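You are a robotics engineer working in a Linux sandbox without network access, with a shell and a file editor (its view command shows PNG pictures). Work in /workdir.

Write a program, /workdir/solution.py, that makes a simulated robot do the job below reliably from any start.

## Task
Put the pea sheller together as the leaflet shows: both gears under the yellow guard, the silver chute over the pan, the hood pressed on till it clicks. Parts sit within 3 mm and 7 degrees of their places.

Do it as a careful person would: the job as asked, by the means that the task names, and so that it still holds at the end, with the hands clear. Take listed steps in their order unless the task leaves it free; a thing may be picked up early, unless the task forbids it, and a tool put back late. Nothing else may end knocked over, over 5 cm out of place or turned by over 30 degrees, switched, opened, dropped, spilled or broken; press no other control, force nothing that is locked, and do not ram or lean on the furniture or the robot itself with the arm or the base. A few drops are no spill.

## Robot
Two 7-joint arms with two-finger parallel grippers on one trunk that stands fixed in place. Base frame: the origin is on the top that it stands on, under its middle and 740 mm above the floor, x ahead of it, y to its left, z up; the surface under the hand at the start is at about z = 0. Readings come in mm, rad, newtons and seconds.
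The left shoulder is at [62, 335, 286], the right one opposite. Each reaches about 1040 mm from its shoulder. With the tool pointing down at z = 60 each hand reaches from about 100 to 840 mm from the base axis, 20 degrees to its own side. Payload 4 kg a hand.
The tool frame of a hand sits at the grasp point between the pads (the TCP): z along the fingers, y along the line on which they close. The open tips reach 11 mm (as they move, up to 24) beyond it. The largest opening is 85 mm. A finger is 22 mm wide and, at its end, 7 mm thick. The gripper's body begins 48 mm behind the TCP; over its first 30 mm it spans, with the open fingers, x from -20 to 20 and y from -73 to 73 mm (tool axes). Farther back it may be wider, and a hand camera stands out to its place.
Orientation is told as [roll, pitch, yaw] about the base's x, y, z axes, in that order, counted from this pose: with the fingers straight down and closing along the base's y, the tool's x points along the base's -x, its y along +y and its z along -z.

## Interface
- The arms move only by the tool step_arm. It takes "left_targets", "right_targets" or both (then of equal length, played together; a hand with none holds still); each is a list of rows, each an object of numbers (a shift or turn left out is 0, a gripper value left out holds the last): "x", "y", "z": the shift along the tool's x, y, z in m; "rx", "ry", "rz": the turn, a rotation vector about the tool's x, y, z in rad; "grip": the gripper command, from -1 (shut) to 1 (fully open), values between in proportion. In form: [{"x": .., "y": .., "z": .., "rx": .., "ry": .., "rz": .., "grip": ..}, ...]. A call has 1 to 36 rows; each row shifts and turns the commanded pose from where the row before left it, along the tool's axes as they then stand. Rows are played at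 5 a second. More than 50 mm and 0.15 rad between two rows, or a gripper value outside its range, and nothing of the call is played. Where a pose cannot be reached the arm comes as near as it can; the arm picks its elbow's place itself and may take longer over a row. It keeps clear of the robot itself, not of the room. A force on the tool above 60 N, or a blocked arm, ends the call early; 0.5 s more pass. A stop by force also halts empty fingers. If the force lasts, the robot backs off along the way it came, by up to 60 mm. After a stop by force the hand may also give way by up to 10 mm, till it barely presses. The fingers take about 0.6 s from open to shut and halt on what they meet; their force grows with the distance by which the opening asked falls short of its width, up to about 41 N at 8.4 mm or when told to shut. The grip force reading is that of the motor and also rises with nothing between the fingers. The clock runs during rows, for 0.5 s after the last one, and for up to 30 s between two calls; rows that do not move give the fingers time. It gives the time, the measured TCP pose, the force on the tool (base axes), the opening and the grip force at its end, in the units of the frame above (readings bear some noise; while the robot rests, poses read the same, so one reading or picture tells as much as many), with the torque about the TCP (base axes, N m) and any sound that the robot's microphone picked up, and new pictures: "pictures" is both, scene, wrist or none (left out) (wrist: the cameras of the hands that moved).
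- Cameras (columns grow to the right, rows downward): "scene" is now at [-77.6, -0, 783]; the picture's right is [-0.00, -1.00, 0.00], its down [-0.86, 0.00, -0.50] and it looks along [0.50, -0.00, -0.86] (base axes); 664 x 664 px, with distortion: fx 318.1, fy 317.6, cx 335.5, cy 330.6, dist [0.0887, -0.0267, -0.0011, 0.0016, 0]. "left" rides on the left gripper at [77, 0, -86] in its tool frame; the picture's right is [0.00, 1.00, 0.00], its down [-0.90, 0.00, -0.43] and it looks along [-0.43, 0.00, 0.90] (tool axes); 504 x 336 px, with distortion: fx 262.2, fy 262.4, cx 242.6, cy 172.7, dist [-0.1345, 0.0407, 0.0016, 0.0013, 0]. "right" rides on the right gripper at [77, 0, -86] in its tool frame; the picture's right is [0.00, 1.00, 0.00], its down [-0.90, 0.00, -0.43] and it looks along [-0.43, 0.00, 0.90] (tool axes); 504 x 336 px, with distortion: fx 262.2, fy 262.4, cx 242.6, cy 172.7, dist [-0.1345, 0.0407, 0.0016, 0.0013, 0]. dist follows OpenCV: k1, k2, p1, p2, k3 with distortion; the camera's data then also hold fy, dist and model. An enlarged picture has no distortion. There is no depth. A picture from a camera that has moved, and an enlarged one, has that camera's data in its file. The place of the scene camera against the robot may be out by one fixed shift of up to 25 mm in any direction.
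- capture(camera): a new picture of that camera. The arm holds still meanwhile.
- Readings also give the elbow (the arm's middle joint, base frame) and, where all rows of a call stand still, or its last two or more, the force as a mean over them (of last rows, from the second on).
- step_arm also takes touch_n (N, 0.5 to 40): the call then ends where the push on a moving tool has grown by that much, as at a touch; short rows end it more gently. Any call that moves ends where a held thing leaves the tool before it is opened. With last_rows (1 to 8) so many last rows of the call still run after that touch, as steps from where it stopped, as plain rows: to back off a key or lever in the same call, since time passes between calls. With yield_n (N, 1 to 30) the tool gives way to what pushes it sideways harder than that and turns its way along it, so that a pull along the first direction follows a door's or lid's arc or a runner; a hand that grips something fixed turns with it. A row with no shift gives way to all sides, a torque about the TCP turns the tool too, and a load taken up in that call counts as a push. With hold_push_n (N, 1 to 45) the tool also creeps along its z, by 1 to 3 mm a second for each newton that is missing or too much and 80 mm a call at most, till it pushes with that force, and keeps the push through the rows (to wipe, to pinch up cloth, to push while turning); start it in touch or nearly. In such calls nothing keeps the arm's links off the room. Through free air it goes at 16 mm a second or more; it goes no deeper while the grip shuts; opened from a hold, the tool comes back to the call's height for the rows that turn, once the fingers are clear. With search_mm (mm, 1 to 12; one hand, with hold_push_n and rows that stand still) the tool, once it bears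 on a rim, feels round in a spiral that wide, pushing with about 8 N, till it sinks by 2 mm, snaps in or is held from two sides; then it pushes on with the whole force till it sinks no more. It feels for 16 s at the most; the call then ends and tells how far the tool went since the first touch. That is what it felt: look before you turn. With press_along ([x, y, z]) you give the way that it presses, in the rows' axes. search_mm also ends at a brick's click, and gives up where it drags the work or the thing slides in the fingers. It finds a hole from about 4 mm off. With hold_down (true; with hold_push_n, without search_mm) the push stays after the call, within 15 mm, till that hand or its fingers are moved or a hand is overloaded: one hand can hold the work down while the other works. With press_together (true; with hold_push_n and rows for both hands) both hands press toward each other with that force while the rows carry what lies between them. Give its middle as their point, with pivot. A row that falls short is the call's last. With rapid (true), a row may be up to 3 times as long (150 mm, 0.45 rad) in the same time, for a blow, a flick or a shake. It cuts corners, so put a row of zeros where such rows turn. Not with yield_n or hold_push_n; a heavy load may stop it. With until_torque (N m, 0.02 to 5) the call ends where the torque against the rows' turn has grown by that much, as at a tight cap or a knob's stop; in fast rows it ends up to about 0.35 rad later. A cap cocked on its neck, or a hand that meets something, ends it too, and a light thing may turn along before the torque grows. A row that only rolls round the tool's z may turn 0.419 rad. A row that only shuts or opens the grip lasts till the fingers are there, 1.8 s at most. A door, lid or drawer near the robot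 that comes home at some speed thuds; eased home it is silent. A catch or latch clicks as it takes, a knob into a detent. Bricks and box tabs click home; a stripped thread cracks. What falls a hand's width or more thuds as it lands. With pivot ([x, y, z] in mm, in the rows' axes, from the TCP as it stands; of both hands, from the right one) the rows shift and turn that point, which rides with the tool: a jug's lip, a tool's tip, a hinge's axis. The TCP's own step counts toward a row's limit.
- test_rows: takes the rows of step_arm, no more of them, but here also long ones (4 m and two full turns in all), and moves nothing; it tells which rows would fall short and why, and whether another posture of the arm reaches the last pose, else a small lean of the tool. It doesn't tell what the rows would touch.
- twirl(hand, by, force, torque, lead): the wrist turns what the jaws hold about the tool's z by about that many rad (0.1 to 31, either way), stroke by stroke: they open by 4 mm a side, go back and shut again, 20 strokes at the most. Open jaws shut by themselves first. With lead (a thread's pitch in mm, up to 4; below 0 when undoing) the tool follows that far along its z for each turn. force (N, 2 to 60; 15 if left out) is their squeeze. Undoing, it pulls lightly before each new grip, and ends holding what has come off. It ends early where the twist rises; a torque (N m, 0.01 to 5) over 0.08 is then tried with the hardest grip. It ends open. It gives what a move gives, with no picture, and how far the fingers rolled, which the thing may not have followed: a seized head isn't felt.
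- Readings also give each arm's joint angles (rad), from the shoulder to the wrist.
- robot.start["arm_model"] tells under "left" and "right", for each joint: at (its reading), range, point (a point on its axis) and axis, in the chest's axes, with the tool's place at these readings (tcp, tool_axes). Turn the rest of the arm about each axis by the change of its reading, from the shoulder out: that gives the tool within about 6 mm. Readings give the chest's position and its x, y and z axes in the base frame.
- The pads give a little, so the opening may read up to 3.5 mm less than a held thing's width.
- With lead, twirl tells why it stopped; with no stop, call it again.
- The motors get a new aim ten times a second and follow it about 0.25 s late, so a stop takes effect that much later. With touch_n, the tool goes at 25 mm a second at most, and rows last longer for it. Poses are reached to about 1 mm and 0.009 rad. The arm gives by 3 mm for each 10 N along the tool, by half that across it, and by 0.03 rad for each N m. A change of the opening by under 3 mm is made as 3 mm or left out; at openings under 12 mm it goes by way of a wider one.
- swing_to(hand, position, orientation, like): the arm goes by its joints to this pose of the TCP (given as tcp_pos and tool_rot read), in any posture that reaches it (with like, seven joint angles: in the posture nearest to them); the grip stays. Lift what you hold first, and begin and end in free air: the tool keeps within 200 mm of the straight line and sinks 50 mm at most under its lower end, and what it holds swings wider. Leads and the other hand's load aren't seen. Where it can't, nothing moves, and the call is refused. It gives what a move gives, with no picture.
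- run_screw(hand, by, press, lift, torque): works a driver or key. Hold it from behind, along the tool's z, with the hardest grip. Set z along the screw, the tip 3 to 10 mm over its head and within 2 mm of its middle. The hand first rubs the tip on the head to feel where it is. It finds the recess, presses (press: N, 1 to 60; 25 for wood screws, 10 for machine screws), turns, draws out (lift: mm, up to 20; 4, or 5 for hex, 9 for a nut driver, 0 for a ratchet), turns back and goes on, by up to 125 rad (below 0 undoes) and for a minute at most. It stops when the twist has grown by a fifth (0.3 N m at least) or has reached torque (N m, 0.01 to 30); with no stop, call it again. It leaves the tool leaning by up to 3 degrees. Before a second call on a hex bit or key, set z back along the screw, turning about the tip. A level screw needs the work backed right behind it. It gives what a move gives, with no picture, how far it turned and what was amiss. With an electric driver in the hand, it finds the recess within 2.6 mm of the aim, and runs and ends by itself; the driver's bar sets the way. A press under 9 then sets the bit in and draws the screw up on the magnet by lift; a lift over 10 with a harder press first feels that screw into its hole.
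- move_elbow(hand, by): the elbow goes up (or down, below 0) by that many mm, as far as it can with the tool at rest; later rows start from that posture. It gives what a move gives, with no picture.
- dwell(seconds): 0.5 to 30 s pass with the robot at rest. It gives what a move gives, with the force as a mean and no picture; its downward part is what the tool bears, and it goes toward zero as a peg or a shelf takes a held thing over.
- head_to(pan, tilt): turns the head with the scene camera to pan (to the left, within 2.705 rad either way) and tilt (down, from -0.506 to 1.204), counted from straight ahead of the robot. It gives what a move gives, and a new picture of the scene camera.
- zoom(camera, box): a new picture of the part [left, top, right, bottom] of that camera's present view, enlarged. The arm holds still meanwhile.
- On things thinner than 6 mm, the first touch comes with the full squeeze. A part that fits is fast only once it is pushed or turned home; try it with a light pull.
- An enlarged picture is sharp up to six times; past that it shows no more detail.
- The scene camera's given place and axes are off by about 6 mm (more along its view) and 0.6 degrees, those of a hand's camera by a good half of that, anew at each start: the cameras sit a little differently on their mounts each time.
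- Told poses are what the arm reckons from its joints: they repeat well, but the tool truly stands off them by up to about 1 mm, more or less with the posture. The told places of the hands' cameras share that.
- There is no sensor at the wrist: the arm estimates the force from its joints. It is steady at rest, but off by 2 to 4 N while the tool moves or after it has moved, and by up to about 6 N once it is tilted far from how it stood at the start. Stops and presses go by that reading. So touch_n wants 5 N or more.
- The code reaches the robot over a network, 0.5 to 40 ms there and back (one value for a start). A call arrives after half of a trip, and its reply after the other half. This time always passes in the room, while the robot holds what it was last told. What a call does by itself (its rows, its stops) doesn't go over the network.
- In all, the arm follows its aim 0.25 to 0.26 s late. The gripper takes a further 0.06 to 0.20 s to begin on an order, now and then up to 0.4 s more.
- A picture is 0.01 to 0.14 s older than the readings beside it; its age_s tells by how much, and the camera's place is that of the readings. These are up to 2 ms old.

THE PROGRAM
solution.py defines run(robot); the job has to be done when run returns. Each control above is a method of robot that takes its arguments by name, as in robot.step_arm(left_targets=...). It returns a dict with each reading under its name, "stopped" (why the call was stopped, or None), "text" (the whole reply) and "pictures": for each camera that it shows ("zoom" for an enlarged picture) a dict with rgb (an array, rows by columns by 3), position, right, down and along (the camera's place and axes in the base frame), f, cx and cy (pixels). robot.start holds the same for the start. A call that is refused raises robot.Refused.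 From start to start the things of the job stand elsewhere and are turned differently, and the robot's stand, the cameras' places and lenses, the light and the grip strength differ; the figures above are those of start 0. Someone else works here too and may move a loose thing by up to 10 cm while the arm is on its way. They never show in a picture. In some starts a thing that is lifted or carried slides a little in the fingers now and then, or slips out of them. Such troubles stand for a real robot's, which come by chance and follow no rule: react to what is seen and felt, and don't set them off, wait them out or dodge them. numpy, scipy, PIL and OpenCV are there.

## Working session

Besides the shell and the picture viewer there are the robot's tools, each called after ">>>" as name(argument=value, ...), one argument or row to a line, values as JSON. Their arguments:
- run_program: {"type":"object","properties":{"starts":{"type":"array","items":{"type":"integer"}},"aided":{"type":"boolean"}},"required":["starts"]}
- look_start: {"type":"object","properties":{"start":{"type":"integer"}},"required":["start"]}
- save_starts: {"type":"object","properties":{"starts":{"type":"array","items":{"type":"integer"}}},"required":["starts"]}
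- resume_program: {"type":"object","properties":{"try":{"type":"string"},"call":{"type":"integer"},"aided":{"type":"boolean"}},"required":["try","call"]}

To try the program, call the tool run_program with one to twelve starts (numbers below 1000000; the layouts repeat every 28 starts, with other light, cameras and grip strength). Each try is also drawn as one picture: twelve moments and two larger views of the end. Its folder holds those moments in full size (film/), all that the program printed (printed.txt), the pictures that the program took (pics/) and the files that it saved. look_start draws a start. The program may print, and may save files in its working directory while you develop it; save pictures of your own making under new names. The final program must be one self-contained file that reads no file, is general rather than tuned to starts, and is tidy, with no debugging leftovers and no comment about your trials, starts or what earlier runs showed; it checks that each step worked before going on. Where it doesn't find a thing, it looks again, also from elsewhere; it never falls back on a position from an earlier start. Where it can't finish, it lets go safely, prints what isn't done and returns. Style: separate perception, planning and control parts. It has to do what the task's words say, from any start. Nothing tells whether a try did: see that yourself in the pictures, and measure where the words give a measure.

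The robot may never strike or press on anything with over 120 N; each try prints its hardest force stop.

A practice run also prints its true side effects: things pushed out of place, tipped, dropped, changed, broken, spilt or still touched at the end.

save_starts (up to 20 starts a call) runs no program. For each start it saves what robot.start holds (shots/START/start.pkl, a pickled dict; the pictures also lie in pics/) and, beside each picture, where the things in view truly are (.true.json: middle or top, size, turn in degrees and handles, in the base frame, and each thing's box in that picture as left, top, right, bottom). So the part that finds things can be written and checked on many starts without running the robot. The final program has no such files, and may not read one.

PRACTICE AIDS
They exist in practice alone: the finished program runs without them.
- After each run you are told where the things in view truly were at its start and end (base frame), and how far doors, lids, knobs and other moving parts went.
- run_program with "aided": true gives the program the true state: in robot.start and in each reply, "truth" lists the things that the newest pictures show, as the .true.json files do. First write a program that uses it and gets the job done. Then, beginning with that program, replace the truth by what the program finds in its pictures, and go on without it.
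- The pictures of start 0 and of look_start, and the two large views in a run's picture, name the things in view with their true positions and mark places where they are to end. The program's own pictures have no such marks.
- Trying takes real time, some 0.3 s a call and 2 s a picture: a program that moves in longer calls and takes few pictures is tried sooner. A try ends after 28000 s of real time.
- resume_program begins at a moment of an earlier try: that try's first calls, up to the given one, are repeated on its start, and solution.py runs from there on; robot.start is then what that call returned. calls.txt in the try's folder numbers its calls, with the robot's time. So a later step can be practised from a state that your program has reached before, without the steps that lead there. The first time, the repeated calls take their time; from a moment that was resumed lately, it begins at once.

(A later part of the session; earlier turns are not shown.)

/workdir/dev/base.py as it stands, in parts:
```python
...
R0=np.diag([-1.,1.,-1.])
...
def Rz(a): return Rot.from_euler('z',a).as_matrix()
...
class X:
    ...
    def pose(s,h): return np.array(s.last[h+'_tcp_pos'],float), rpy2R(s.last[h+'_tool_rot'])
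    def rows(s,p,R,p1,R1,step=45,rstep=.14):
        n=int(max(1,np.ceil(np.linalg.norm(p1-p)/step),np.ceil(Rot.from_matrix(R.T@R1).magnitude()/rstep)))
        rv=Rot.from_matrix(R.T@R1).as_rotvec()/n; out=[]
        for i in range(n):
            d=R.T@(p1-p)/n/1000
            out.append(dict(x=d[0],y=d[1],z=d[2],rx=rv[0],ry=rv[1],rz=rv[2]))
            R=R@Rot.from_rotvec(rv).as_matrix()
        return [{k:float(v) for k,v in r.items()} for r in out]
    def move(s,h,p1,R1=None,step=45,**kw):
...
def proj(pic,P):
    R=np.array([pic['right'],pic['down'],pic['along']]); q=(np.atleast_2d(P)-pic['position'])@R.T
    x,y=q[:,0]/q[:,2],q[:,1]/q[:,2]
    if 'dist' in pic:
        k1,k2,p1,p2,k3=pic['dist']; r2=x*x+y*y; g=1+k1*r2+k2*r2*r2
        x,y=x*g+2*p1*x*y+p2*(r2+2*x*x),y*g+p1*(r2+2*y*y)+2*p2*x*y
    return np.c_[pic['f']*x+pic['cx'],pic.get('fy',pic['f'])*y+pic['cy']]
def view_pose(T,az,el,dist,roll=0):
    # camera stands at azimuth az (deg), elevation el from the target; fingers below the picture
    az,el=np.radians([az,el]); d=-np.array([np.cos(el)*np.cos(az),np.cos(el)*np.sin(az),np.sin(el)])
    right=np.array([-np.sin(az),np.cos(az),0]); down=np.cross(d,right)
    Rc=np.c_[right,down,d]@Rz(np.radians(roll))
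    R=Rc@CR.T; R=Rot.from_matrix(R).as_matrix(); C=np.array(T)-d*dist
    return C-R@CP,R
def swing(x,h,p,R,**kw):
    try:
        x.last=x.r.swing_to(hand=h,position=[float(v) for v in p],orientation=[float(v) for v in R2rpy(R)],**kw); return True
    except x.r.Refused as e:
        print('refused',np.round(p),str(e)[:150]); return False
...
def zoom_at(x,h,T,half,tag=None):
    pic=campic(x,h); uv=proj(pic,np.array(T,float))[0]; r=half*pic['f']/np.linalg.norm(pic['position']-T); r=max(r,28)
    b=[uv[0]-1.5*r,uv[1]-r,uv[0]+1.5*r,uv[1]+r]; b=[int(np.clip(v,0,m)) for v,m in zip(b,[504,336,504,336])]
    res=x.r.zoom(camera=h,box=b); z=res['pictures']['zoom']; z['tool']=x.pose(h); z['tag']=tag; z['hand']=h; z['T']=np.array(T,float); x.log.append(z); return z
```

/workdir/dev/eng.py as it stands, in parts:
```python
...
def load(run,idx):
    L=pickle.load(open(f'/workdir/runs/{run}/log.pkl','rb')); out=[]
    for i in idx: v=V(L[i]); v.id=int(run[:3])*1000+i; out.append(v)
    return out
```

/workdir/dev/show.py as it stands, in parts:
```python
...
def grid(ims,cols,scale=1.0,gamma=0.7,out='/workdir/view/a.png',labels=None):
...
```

```bash
cd /workdir && cat dev/fit_frame.py dev/fit_parts.py; cat solution.py
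```

```text
from eng import *
def rim(x0,x1,y0,y1,z0,z1,t,c,h):
    sec=lambda a,s:[(a,z0),(a+s*t,z0),(a+s*t,z1),(a+s*c,z1),(a,z1-h)]
    return [Prism(1,sec(x0,-1),y0-t,y1+t),Prism(1,sec(x1,1),y0-t,y1+t),Prism(0,sec(y0,-1),x0-t,x1+t),Prism(0,sec(y1,1),x0-t,x1+t)]
def frame(P):
    g=type('g',(),P)
    pr=[box((-g.bx,g.bx),(g.by0,g.by1),(0,g.bz))]
    for s in(-1,1):
        pr.append(Prism(0,[(-g.cb,g.bz),(g.cb,g.bz),(g.ct,g.cz),(-g.ct,g.cz)],s*g.x0,s*g.x1))
        for t in(-1,1):
            pr.append(Prism(0,flipped([(g.p0,g.cz),(g.p1,g.cz),(g.p1,g.pz),(g.pc,g.pz),(g.p0,g.pzc)],t),s*g.x0,s*g.x1))
            pr.append(Prism(0,flipped([(g.w0,g.cz),(g.ct,g.cz),(g.ct,g.wz),(g.wc,g.wz),(g.w0,g.wzc)],t),s*g.x0,s*g.x1))
            pr.append(Prism(1,flipped([(g.x1,g.ez0),(g.e1,g.ez0),(g.e1,g.ez),(g.ec,g.ez),(g.x1,g.ezc)],s),t*g.p1,t*g.ey))
    pr+=rim(-g.r0,g.r0,g.ry1,g.ry2,g.bz,g.rz,g.rt,g.rc,g.rh)
    pr+=rim(g.sx1,g.sx2,-g.sy0,g.sy0,g.sz1,g.sz2,g.st,g.sc,g.sh)
    pr+=[box((g.sx,-g.x1),(-g.sy,g.sy),(g.sz0,g.sz1))]
    return pr
D=dict(bx=115,by0=-125,by1=75,bz=16,cb=46,ct=37,cz=86,x0=40,x1=52,p0=11,p1=22,pz=147.5,pc=13.5,pzc=143.5,w0=29,wz=106,wc=31,wzc=103,ez0=80,e1=56,ez=102,ec=53.5,ezc=100,ey=36,
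 r0=29.5,ry1=-113,ry2=-24,rz=24,rt=3.5,rc=1.5,rh=2.5,sx=-89.5,sy=27,sz0=64,sz1=71,sz2=80,sx1=-84.5,sx2=-59.5,sy0=21.7,st=3,sc=1.2,sh=2)
if __name__=='__main__':
    views=load('004_start7',range(33))
    for i,v in enumerate(views): v.id=i//3
    P=pickle.load(open('/workdir/dev/frameP.pkl','rb')); P.update(D)
    pf=lambda P:planar(P['fx'],P['fy'],P['fyaw'])
    cam=[f'left_c{i}' for i in range(6)]; sig={'fyaw':.05,'left_c3':.01,'left_c4':.01,'left_c5':.01,'left_df':.01}
    vv=[f'v{k}_{i}' for k in range(11) for i in range(3)]; sig.update({k:.1 for k in vv})
    G=[(frame,pf,views,2.5)]
    P,camT=fit(G,P,['fx','fy','fyaw']+cam+vv,sig,[1.5,1])
    P,camT=fit(G,P,['fx','fy','fyaw','left_df']+cam+vv+[k for k in D if k!='bz'],sig,[1.5,1,1,.7,.7,.5,.5])
    print(np.array([P[k] for k in vv]).reshape(-1,3).round(2).tolist())
    pickle.dump(P,open('/workdir/dev/frameP2.pkl','wb'))
    sh=Shape(frame(P),1.5)
    a=[overlay(views[i],sh,camT(P,views[i])@pf(P),P['left_df'],s=3)[::-1,::-1].copy() for i in (10,19)]
    grid([a[0][300:,:900],a[1][100:796,600:1500]],2,gamma=1)
from eng import *
def G(P,pre): return type('g',(),{k[len(pre):]:v for k,v in P.items() if k.startswith(pre)})
def block(P,name,top,bot):
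    g=G(P,'k_'); H=P['k_H'+name]; pr=[box((-g.hx,g.hx),(-g.g,g.g),(g.d*bot,H-g.d*top))]
    for s in(-1,1):
        o=[(g.b-g.c1,0),(g.b,g.c2),(g.b,H-g.c2),(g.b-g.c1,H)]+([(g.g+g.c3,H),(g.g,H-g.c4)] if top else [(g.g,H)])+([(g.g,g.c4),(g.g+g.c3,0)] if bot else [(g.g,0)])
        pr.append(Prism(0,flipped(o,s),-g.hx,g.hx))
        for t in(-1,1): pr.append(Prism(1,flipped([(g.f0,g.c6),(g.f0+g.c5,0),(g.hx,0),(g.hx,H),(g.f0+g.c5,H),(g.f0,H-g.c6)],t),s*(g.b-g.c1),s*g.hy))
    return pr
def hull(P):
    g=G(P,'h_')
    return [box((-g.bx,g.bx),(g.y0,g.y1),(0,g.bz)),Prism(0,[(g.y0,g.f0),(g.y0,g.bz),(g.ye,g.f2),(g.ye,g.f1)],-g.x0,g.x0)]+[Prism(0,[(g.wy,0),(g.wy,g.w0),(g.we,g.w1),(g.we,0)],s*g.x0,s*g.x1) for s in(-1,1)]
def feed(P):
    g=G(P,'f_')
    return [box((-g.bx,g.bx),(g.y0,g.y1),(0,g.bz)),Prism(0,[(g.y1,g.f0),(g.y1,g.bz),(g.ye,g.f2),(g.ye,g.f1)],-g.x0,g.x0)]+[Prism(0,[(g.wy,0),(g.wy,g.w0),(g.we,g.w1),(g.we,g.w2),(g.wb,0)],s*g.x0,s*g.x1) for s in(-1,1)]
def guard(P):
    g=G(P,'g_')
    return [box((-g.x,g.x),(-g.y,g.y),(g.H-g.t,g.H)),box((-g.x,-g.x+g.t),(-g.y,g.y),(0,g.H-g.t))]+[box((-g.x+g.t,g.x),(s*(g.y-g.t),s*g.y),(0,g.H-g.t)) for s in(-1,1)]
def pan(P):
    g=G(P,'p_')
    return [box((-g.x,g.x),(-g.y,g.y),(0,g.fl))]+[box((s*(g.x-g.t),s*g.x),(-g.y,g.y),(g.fl,g.H)) for s in(-1,1)]+[box((-g.x+g.t,g.x-g.t),(s*(g.y-g.t),s*g.y),(g.fl,g.H)) for s in(-1,1)]
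def hood(P):
    g=G(P,'o_')
    return [box((-g.x,g.x),(-g.y,g.y),(g.z0,g.z1)),box((-g.fx,g.fx),(-g.fy,g.fy),(g.z1,g.H))]+[Prism(0,flipped([(g.s0+g.c,0),(g.s1,0),(g.s1,g.z0),(g.s0,g.z0),(g.s0,g.cz)],s),-g.sx,g.sx) for s in(-1,1)]+[Prism(1,flipped([(g.t0,g.tz),(g.t1-g.tc,g.tz),(g.t1,g.tz+g.tcz),(g.t1,g.z0),(g.t0,g.z0)],s),t*g.ty0,t*g.ty1) for s in(-1,1) for t in(-1,1)]
def roller(P,crank):
    g=G(P,'r_'); pr=[rod(g.R,-g.L,g.L),rod(g.gr,g.g0,g.g1),rod(g.r,g.g1,g.a0 if crank else g.e)]
    if crank: pr+=[box((g.a0,g.a1),(-g.ay,g.ay),(g.az0,g.az1)),rod(g.hr,g.h0,g.h1,(0,g.hz))]
    return pr
D=dict(k_hx=9.5,k_hy=14.5,k_g=4.5,k_d=4.2,k_b=10.5,k_c1=1.2,k_c2=2,k_c3=1.5,k_c4=2,k_f0=6.5,k_c5=1.3,k_c6=2,k_Hb=14,k_Hn=27,k_Hp=20,
 h_bx=51.3,h_y0=-31.5,h_y1=-25.3,h_bz=17,h_f0=20,h_f1=3,h_f2=0,h_ye=31.5,h_x0=24,h_x1=27,h_wy=-25.5,h_we=31.5,h_w0=36,h_w1=15,
 f_bx=51.3,f_y1=31.5,f_y0=25.3,f_bz=17,f_f0=20,f_f1=32,f_f2=29,f_ye=-31.5,f_x0=24,f_x1=27,f_wy=25,f_we=-31.5,f_w0=36,f_w1=46,f_w2=30,f_wb=-17,
 g_x=12,g_y=21,g_H=75,g_t=3,p_x=28.5,p_y=43.5,p_H=34,p_t=2,p_fl=2,
 o_x=58.3,o_y=26.5,o_z0=10,o_z1=15,o_fx=20,o_fy=5,o_H=31,o_s0=22.5,o_s1=26,o_c=1.5,o_cz=3,o_sx=57.5,o_t0=36,o_t1=39.5,o_tz=3,o_tc=1.5,o_tcz=3,o_ty0=14,o_ty1=21,
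 r_R=12.5,r_L=35,r_gr=12.3,r_g0=-76,r_g1=-66,r_r=3.8,r_e=59,r_a0=67.5,r_a1=73,r_ay=6,r_az0=-60,r_az1=6,r_hr=9,r_h0=80,r_h1=100,r_hz=-54)
if __name__=='__main__':
    P=pickle.load(open('/workdir/dev/frameP3.pkl','rb')); P={k:v for k,v in P.items() if k.startswith('left')}; P.update(D)
    sig={f'{h}_c{i}':.01 for h in('left','right') for i in(3,4,5)}
    S={'b':(lambda P:block(P,'b',1,0),[0,1,2],.7),'n':(lambda P:block(P,'n',1,1),[4,5,6,7],.7),'q':(lambda P:block(P,'p',0,1),[8,9,10,11],.7),
       'h':(hull,range(12,19),1.5),'f':(feed,range(19,25),1.5),'g':(guard,range(25,32),1.5),'p':(pan,range(32,36),1.5),'o':(hood,range(36,42),1.5),
       'r':(lambda P:roller(P,0),range(42,46),1.2),'c':(lambda P:roller(P,1),range(46,50),1.2)}
    groups={}; pv={}
    for k,(b,idx,step) in S.items():
        vs=load('005_start7',idx); t=vs[0].p['truth']; T0=planar(*t['centre'][:2],np.radians(t['yaw']))
        if k=='r': T0=T0@pose((0,0,18),turn(-Y*np.radians(6)))@pose((8.5,0,0))
        if k=='c': T0=T0@pose((-16,-25,12.5),turn(X*np.radians(87)))
        n6=[f'{k}{k}{i}' for i in range(6)]; pv[k]=n6 if k in 'rc' else [n6[i] for i in(0,1,2,5)]
        sig.update({n6[2]:.3 if k not in 'rc' else 1,n6[3]:.05,n6[4]:.03,n6[5]:.03}); 
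        groups[k]=(b,lambda P,T0=T0,n6=n6:T0@nudge([P.get(a,0) for a in n6]),vs,step)
    vv=lambda ks:[f'v{v.id}_{i}' for k in ks for v in groups[k][2] for i in range(3)]
    sig.update({k:.05 for k in vv(S)})
    ov=[]
    for ks,pre in(('bnq','k_'),('hfg',('h_','f_','g_')),('porc',('p_','o_','r_'))):
        Gs=[groups[k] for k in ks]; fr=sum([pv[k] for k in ks],[])+([f'right_c{i}' for i in range(6)] if ks=='porc' else [])
        P,camT=fit(Gs,P,fr,sig,[3,2,1.5,1,1],verbose=False)
        dims=[k for k in D if k.startswith(pre) and not k.startswith(('o_t','o_c','o_s0','h_f2'))]; sig.update({k:.5 for k in dims})
        P,camT=fit(Gs,P,fr+vv(ks)+dims,sig,[1,.7,.5,.5,.4,.3] if ks=='bnq' else [2,1.5,1,.7,.7,.5])
        for k in ks:
            b,pf,vs,st=groups[k]; sh=Shape(b(P),st)
            ov+=[overlay(v,sh,camT(P,v)@pf(P),s=1)[::-1,::-1].copy() for v in ([vs[-1],vs[1]] if k in 'hf' else [vs[-1]])]
    pickle.dump(P,open('partsP.pkl','wb')); grid(ov,4,.95,gamma=1)
import numpy as np, cv2, pickle, time, os
from scipy.spatial.transform import Rotation as Rot
R0=np.diag([-1.,1.,-1.])
def rpy2R(r): return Rot.from_euler('xyz',r).as_matrix()@R0
def R2rpy(R): return Rot.from_matrix(R@R0.T).as_euler('xyz')
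def Rz(a): return Rot.from_euler('z',a).as_matrix()
def Ry(a): return Rot.from_euler('y',a).as_matrix()
def Rx(a): return Rot.from_euler('x',a).as_matrix()
class X:
    def __init__(s,robot):
        s.r=robot; s.last=robot.start; s.n=0; s.log=[]
    def pose(s,h): return np.array(s.last[h+'_tcp_pos'],float), rpy2R(s.last[h+'_tool_rot'])
    def rows(s,p,R,p1,R1,step=45,rstep=.14):
        n=int(max(1,np.ceil(np.linalg.norm(p1-p)/step),np.ceil(Rot.from_matrix(R.T@R1).magnitude()/rstep)))
        rv=Rot.from_matrix(R.T@R1).as_rotvec()/n; out=[]
        for i in range(n):
            d=R.T@(p1-p)/n/1000
            out.append(dict(x=d[0],y=d[1],z=d[2],rx=rv[0],ry=rv[1],rz=rv[2]))
            R=R@Rot.from_rotvec(rv).as_matrix()
        return [{k:float(v) for k,v in r.items()} for r in out]
    def move(s,h,p1,R1=None,step=45,**kw):
        p,R=s.pose(h)
        if R1 is None: R1=R
        rows=s.rows(p,R,np.array(p1,float),R1,step)
        for i in range(0,len(rows),36):
            s.last=s.r.step_arm(**{h+'_targets':rows[i:i+36]},**kw)
        p,R=s.pose(h)
        print('move',h,np.round(p1,1),'->',p,'rot err',round(Rot.from_matrix(R.T@R1).magnitude(),3),s.last['stopped'],np.round(s.last[h+'_joint angles'],2))
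        return s.last
    def grip(s,h,w):
        s.last=s.r.step_arm(**{h+'_targets':[dict(grip=float(np.clip(w/42.5-1,-1,1)))]}); return s.last
    def save(s,name,res):
        pickle.dump(res,open(name+'.pkl','wb'))
CP=np.array([77.,0,-86]); CR=np.array([[0,1,0],[-.903,0,-.4296],[-.4296,0,.903]]).T
def proj(pic,P):
    R=np.array([pic['right'],pic['down'],pic['along']]); q=(np.atleast_2d(P)-pic['position'])@R.T
    x,y=q[:,0]/q[:,2],q[:,1]/q[:,2]
    if 'dist' in pic:
        k1,k2,p1,p2,k3=pic['dist']; r2=x*x+y*y; g=1+k1*r2+k2*r2*r2
        x,y=x*g+2*p1*x*y+p2*(r2+2*x*x),y*g+p1*(r2+2*y*y)+2*p2*x*y
    return np.c_[pic['f']*x+pic['cx'],pic.get('fy',pic['f'])*y+pic['cy']]
def view_pose(T,az,el,dist,roll=0):
    # camera stands at azimuth az (deg), elevation el from the target; fingers below the picture
    az,el=np.radians([az,el]); d=-np.array([np.cos(el)*np.cos(az),np.cos(el)*np.sin(az),np.sin(el)])
    right=np.array([-np.sin(az),np.cos(az),0]); down=np.cross(d,right)
    Rc=np.c_[right,down,d]@Rz(np.radians(roll))
    R=Rc@CR.T; R=Rot.from_matrix(R).as_matrix(); C=np.array(T)-d*dist
    return C-R@CP,R
def swing(x,h,p,R,**kw):
    try:
        x.last=x.r.swing_to(hand=h,position=[float(v) for v in p],orientation=[float(v) for v in R2rpy(R)],**kw); return True
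    except x.r.Refused as e:
        print('refused',np.round(p),str(e)[:150]); return False
def campic(x,h):
    p,R=x.pose(h); pic=dict(x.r.start['pictures'][h]) if h in x.r.start['pictures'] else dict(f=262.2,cx=243,cy=172); Rc=R@CR
    pic.update(position=p+R@CP,right=Rc[:,0],down=Rc[:,1],along=Rc[:,2]); return pic
def zoom_at(x,h,T,half,tag=None):
    pic=campic(x,h); uv=proj(pic,np.array(T,float))[0]; r=half*pic['f']/np.linalg.norm(pic['position']-T); r=max(r,28)
    b=[uv[0]-1.5*r,uv[1]-r,uv[0]+1.5*r,uv[1]+r]; b=[int(np.clip(v,0,m)) for v,m in zip(b,[504,336,504,336])]
    res=x.r.zoom(camera=h,box=b); z=res['pictures']['zoom']; z['tool']=x.pose(h); z['tag']=tag; z['hand']=h; z['T']=np.array(T,float); x.log.append(z); return z
class Timed:
    def __init__(s,r): s.r=r; s.start=r.start; s.Refused=r.Refused; s.t={}; s.sim=0
    def __getattr__(s,n):
        def f(**k):
            t=time.time(); res=getattr(s.r,n)(**k); a=s.t.setdefault(n,[0,0,0]); a[0]+=1; a[1]+=time.time()-t
            if 't' in res: a[2]+=res['t']-s.sim; s.sim=res['t']
            return res
        return f
def run(robot):
    t0=time.time(); robot=Timed(robot); x=X(robot); moves=[]
    import builtins; pr=builtins.print; builtins.print=lambda *a,**k:None
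    def mv(h,p,R):
        q0=x.last[h+'_joint angles']; a=x.pose(h); x.move(h,p,R); moves.append((h,q0,a,(np.array(p,float),R),x.last[h+'_joint angles'],x.pose(h)))
    mv('left',[330,300,430],R0); mv('right',[330,-430,430],R0)
    pic=robot.capture(camera='scene')['pictures']['scene']; pics=[pic]
    for cx,cy in [(220,130),(220,-330),(680,100),(680,-320)]:
        u=proj(pic,np.array([[cx+a,cy+b,0.] for a in(-250,250 if cx<400 else 380) for b in(-240,240)])); c=(u.min(0)+u.max(0))/2; r=(u.max(0)-u.min(0)).max()/2
        pics.append(robot.zoom(camera='scene',box=[int(v) for v in np.clip([*(c-r),*(c+r)],0,664)])['pictures']['zoom'])
    rng=np.random.default_rng(int(abs(robot.start['left_tcp_pos'][0])*10))
    for k in range(3):
        mv('right',[rng.uniform(200,650),rng.uniform(-350,0),rng.uniform(290,380)],Rz(rng.uniform(-1.8,0.3))@Ry(rng.uniform(-.3,.3))@R0)
    p,R=x.pose('right'); robot.test_rows(right_targets=x.rows(p,R,p+[50,0,-200],R,100))
    pickle.dump(dict(pics=pics,moves=moves,start=robot.start),open('log.pkl','wb'))
    builtins.print=pr
    print(round(t0)%10000,round(time.time())%10000,{k:np.round(v,1).tolist() for k,v in robot.t.items()})
```

View /workdir/start0/pics/000_scene.png

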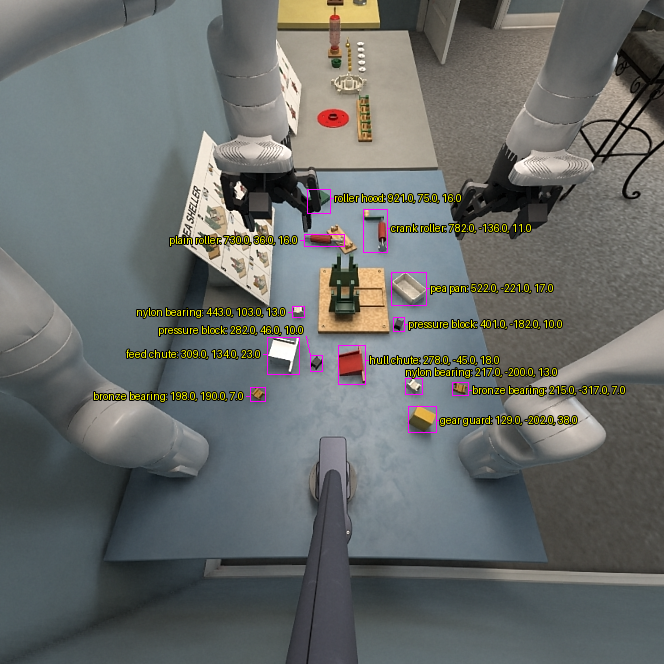

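```bash
cd /workdir && python -c "
import sys; sys.path.insert(0,'dev')
import pickle; from show import grid
d=pickle.load(open('runs/007_start0/log.pkl','rb'))
grid([p['rgb'] for p in d['pics'][1:]],2,1.0,gamma=.8)
print({k:(v if k!='rgb' else v.shape) for k,v in d['pics'][1].items()})
print(d['start'].keys())
"; cat shots/0/pics/000_scene.true.json | head -c 2500
```

```text
{'position': array([-77.6,  -0. , 783. ]), 'right': array([-6.e-04, -1.e+00,  0.e+00]), 'down': array([-8.641e-01,  5.000e-04, -5.034e-01]), 'along': array([ 5.034e-01, -3.000e-04, -8.641e-01]), 'f': 956.1, 'cx': 512.9, 'cy': 130.9, 'age_s': 0.043, 'rgb': (664, 664, 3)}
dict_keys(['stopped', 'text', 't', 'left_tcp_pos', 'left_tool_rot', 'left_force', 'left_ft_torque', 'left_gripper_width', 'left_grip_force', 'left_joint angles', 'left_elbow', 'right_tcp_pos', 'right_tool_rot', 'right_force', 'right_ft_torque', 'right_gripper_width', 'right_grip_force', 'right_joint angles', 'right_elbow', 'chest position', 'chest axes', 'head pan, tilt', 'truth', 'pictures', 'arm_model'])
{"time_s": 0.0, "things": [{"name": "pea pan", "centre": [522.0, -221.0, 17.0], "size": [57.0, 87.0, 34.0], "yaw": 130.0, "tilt": 0, "foot_top_z": [0.0, 34.0], "box": [391, 272, 426, 305]}, {"name": "bronze bearing", "centre": [198.0, 190.0, 7.0], "size": [19.0, 29.0, 14.0], "yaw": -35.0, "tilt": 0, "foot_top_z": [0.0, 14.0], "box": [250, 387, 265, 401]}, {"name": "bronze bearing", "centre": [215.0, -317.0, 7.0], "size": [19.0, 29.0, 14.0], "yaw": 159.0, "tilt": 0, "foot_top_z": [0.0, 14.0], "box": [452, 382, 468, 395]}, {"name": "nylon bearing", "centre": [217.0, -200.0, 13.0], "size": [19.0, 29.0, 27.0], "yaw": 136.0, "tilt": 0, "foot_top_z": [0.0, 27.0], "box": [405, 378, 422, 394]}, {"name": "nylon bearing", "centre": [443.0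, 103.0, 13.0], "size": [19.0, 29.0, 27.0], "yaw": -175.0, "tilt": 0, "foot_top_z": [0.0, 27.0], "box": [292, 306, 304, 317]}, {"name": "pressure block", "centre": [282.0, 46.0, 10.0], "size": [19.0, 29.0, 20.0], "yaw": -125.0, "tilt": 0, "foot_top_z": [0.0, 20.0], "box": [310, 355, 322, 371]}, {"name": "pressure block", "centre": [401.0, -182.0, 10.0], "size": [19.0, 29.0, 20.0], "yaw": 64.0, "tilt": 0, "foot_top_z": [0.0, 20.0], "box": [393, 317, 404, 331]}, {"name": "crank roller", "centre": [782.0, -136.0, 11.0], "size": [184.0, 25.0, 75.0], "yaw": -2.0, "tilt": 87, "foot_top_z": [-4.0, 26.0], "box": [363, 209, 387, 252]}, {"name": "plain roller", "centre": [730.0, 36.0, 16.0], "size": [135.0, 25.0, 25.0], "yaw": 77.0, "tilt": 6, "foot_top_z": [-3.0, 34.0], "box": [304, 234, 344, 246]}, {"name": "feed chute", "centre": [309.0, 134.0, 23.0], "size": [103.0, 63.0, 46.0], "yaw": 171.0, "tilt": 0, "foot_top_z": [0.0, 46.0], "box": [267, 337, 299, 374]}, {"name": "hull chute", "centre": [278.0, -45.0, 18.0], "size": [103.0, 63.0, 36.0], "yaw": 4.0, "tilt": 0, "foot_top_z": [0.0, 36.0], "box": [338, 345, 365, 384]}, {"name": "gear guard", "centre": [129.0, -202.0, 38.0], "size": [24.0, 42.0, 75.0], "yaw": -29.0, "tilt": 0, "foot_top_z": [0.0, 75.0], "box": [408, 406, 436, 432]}, {"name": "roller hood", "centre": [921.0, 75.0, 16.0], "size": [117.0, 53.0, 31.0], "yaw": 137.0, "tilt": 0, "foot_top_z": [0.0, 31.0], "box": [307, 189, 330, 213]}]}
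```

View /workdir/view/a.png

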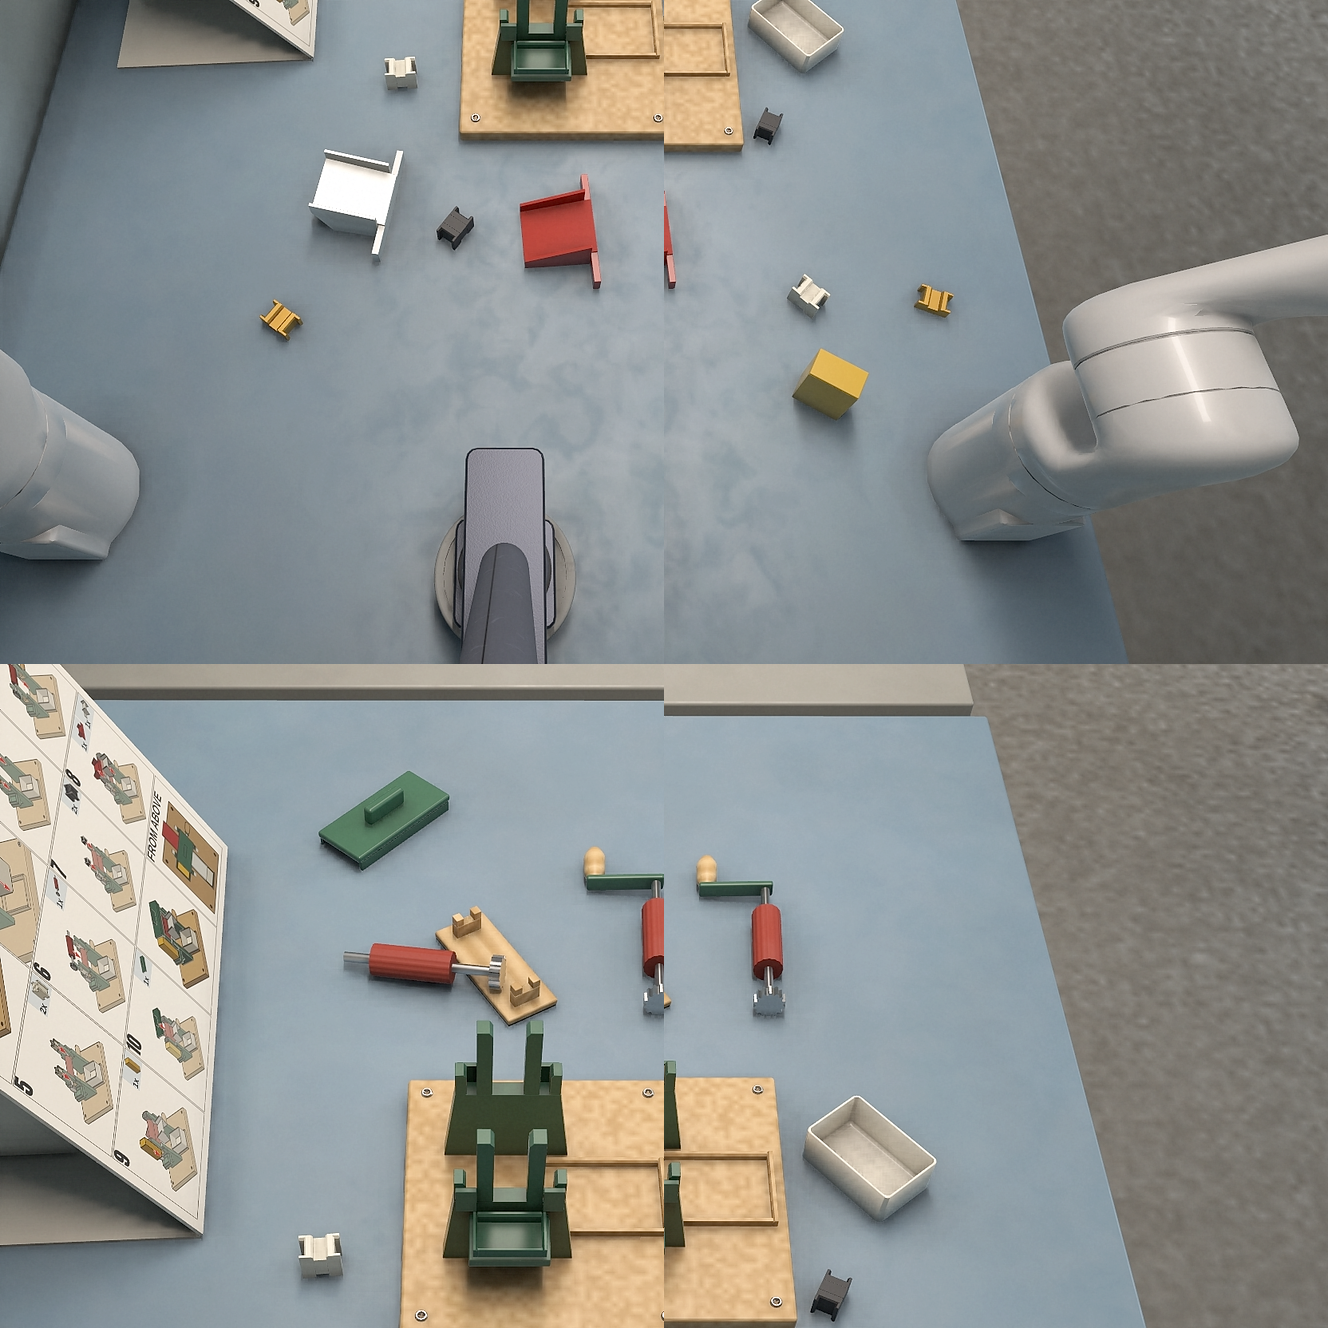

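```bash
cd /workdir && cat > dev/list_hard.py <<'E'
import json,pickle,numpy as np
for s in range(28):
    st=pickle.load(open(f'shots/{s}/start.pkl','rb')); th=json.load(open(f'shots/{s}/pics/000_scene.true.json'))['things']
    sh=[np.array(st['arm_model'][h]['point'][1])+st['chest position'] for h in('left','right')]
    out=[]
    for t in th:
        c=np.array(t['centre'][:2]); d=[np.linalg.norm(c-x[:2]) for x in sh]
        if min(d)>700:
            mis=[(np.degrees(np.arctan2(*(c-x[:2])[::-1]))-t['yaw']+90)%180-90 for x in sh]
            out.append(f"{t['name'].split()[0] if t['name']!='roller hood' else 'hood'} L{d[0]:.0f}/{mis[0]:.0f} R{d[1]:.0f}/{mis[1]:.0f}")
        if np.linalg.norm(c)<150 or min(d)<150: out.append(f"[near {t['name'].split()[0]} {c[0]:.0f},{c[1]:.0f}]")
    print(s,len(th),'; '.join(out))
print(st['arm_model']['left']['range'],st['head pan, tilt'])
E
python dev/list_hard.py
```

```text
0 13 crank L860/-31 R742/17; plain L731/79 R758/-48; [near gear 129,-202]; hood L897/26 R946/68
1 14 [near bronze 132,-28]; [near hull 28,128]; hood L866/69 R854/-66
2 14 crank L861/-32 R765/16; [near gear 24,102]; hood L839/34 R848/81
3 13 crank L890/-29 R816/17; plain L787/49 R861/-83; [near feed 69,-125]; [near gear 135,-37]; hood L921/-0 R953/42
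4 14 crank L963/-52 R818/-9; [near feed 16,-110]; hood L843/-22 R900/23
5 13 crank L975/-55 R794/-12; plain L739/5 R813/56; hood L914/-54 R912/-11
6 13 crank L818/-31 R741/20; [near feed 51,-190]
7 14 [near feed 106,210]
8 13 crank L914/-29 R817/16; plain L722/-2 R773/51; [near feed 99,-182]; hood L887/-29 R950/14
9 13 pea L722/9 R803/60; crank L922/-12 R714/34; hood L914/31 R880/74
10 13 [near nylon 30,-228]; crank L871/-28 R713/20; hood L1021/46 R977/85
11 13 crank L821/-18 R718/33; [near hull 121,87]; hood L875/19 R915/63
12 14 crank L948/-55 R788/-11; plain L955/52 R965/-87; leaflet L709/-5 R955/39
13 15 [near bronze 48,-98]; crank L910/-62 R720/-16; plain L703/-47 R777/6; [near feed 182,-276]; hood L860/20 R872/65; roller L717/-29 R701/27; leaflet L722/-8 R936/37
14 14 [near pressure 116,9]; crank L922/-69 R774/-23; plain L726/-8 R839/42; hood L865/71 R887/-64
15 14 crank L923/-18 R819/27; plain L780/-26 R804/24; hood L941/-27 R922/15
16 14 [near nylon 116,1]; crank L958/-23 R822/21; plain L901/27 R908/70; leaflet L737/-4 R960/40
17 14 pea L815/-28 R907/18; crank L942/-4 R831/40; [near feed 56,-137]
18 13 crank L846/-1 R717/49; plain L931/-45 R916/-2; hood L759/71 R836/-59
19 13 [near pressure 130,-289]; crank L925/-40 R814/5; plain L819/-39 R851/8; [near feed 99,80]
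20 15 [near bronze 27,206]; [near nylon 106,-209]; [near pressure 109,35]; [near crank 178,-404]; [near plain 71,-118]
21 13 pea L759/73 R875/-59; [near pressure 77,-53]; crank L877/-45 R723/4; hood L953/39 R997/79
22 13 crank L840/-33 R730/17; [near gear 92,-55]; hood L842/-45 R917/-0
23 13 crank L917/-29 R795/16; [near hull 119,10]; [near gear 129,-247]; hood L823/-33 R886/13
24 13 pea L909/-17 R894/27; crank L938/-35 R838/9; plain L893/-52 R964/-10; [near gear 137,50]
25 14 crank L872/-54 R727/-6; [near feed 54,-131]; hood L847/9 R834/56
26 13 crank L924/-23 R824/22; plain L752/86 R846/-45; [near hull 206,-296]
27 13 crank L966/-37 R810/6; hood L770/-40 R852/9
[[-3.05433, 3.05433], [-2.19911, 2.19911], [-3.05433, 3.05433], [0.03491, 2.53073], [-3.05433, 3.05433], [-2.04204, 2.04204], [-3.05433, 3.05433]] [-0.031, 0.977]
```

```bash
cd /workdir && cat > dev/exp8.py <<'E'
def run(robot):
    import builtins; pr=builtins.print; builtins.print=lambda *a,**k:None
    x=X(robot); S=int(os.getcwd().split('start')[-1]); out={}
    x.move('left',[330,300,430],R0); x.move('right',[330,-430,430],R0)
    e0=x.pose('right')[0]-[330,-430,430]; x.last=robot.step_arm(right_targets=[dict(x=0.)]*3); e1=x.pose('right')[0]-[330,-430,430]
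    res=robot.capture(camera='scene'); pic=res['pictures']['scene']; pics=[pic]; truth={}
    u=proj(pic,np.array([[a,b,0.] for a in(-40,1090) for b in(-600,440)])); lo=u.min(0); c=(u.min(0)+u.max(0))/2; r=int((u.max(0)-u.min(0)).max()/2)
    for a in(-1,0):
        for b in(-1,0):
            z=robot.zoom(camera='scene',box=[int(v) for v in np.clip([c[0]+a*r-3,c[1]+b*r-3,c[0]+a*r+r+3,c[1]+b*r+r+3],0,664)]); pics.append(z['pictures']['zoom'])
            for t in z['truth']+res['truth']+robot.start['truth']: truth[(t['name'],tuple(t['centre']))]=t
    out.update(pics=pics,truth=list(truth.values()),start=robot.start,parked=x.last)
    pickle.dump(out,open('log.pkl','wb'))
    if S==49:
        pr('errors',e0.round(1),e1.round(1))
        for T,az,el,d,half in [((0,0,150),-25,15,420,260),((0,0,450),-25,0,420,260),((0,0,100),-55,25,330,170),((0,0,500),-55,-10,400,260)]:
            p,R=view_pose(T,az,el,d); p=p+[0,0,0]
            if swing(x,'right',p,R): zoom_at(x,'right',T,half,'post')
            else: pr('no view',T,az)
        swing(x,'right',[330,-330,300],R0,like=[0,.3,0,1.5,0,1.3,1.8])
        pr('ready',np.round(x.last['right_joint angles'],2))
        for T,az,el,d,half in [((0,0,100),-40,50,420,200),((0,0,100),-5,45,450,200),((620,280,130),-75,50,520,330),((620,280,130),-130,45,520,330)]:
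            p,R=view_pose(T,az,el,d)
            if swing(x,'right',p,R): zoom_at(x,'right',T,half,'post2')
            else: pr('no view',T,az)
        swing(x,'right',[260,-200,260],R0,like=[0,.3,0,1.5,0,1.3,1.8]); p,R=x.pose('right'); probes=[]
        for yaw in(0,-90,-180):
            for tx,ty in[(140,0),(120,0),(100,0),(80,0),(100,-53),(77,-53),(50,-70),(30,-100),(0,-100),(0,-130)]:
                R1=Rz(np.radians(yaw))@R0; a=np.array([tx+100,ty-40,200.]); b=np.array([tx,ty,120.]); c=np.array([tx,ty,30.])
                t=robot.test_rows(right_targets=x.rows(p,R,a,R1,200,.6)+x.rows(a,R1,b,R1,200)+x.rows(b,R1,c,R1,200))
                probes.append((yaw,tx,ty,t['text']))
        out.update(log=x.log,probes=probes,probe_keys={k:v for k,v in t.items() if k!='pictures'})
        pickle.dump(out,open('log.pkl','wb'))
E
cat dev/base.py dev/exp8.py > solution.py; cat runs/007_start0/calls.txt | head -5
```

```text
1 2.3 s step_arm
2 3.7 s step_arm
3 3.7 s capture
4 3.8 s zoom
5 3.8 s zoom
```

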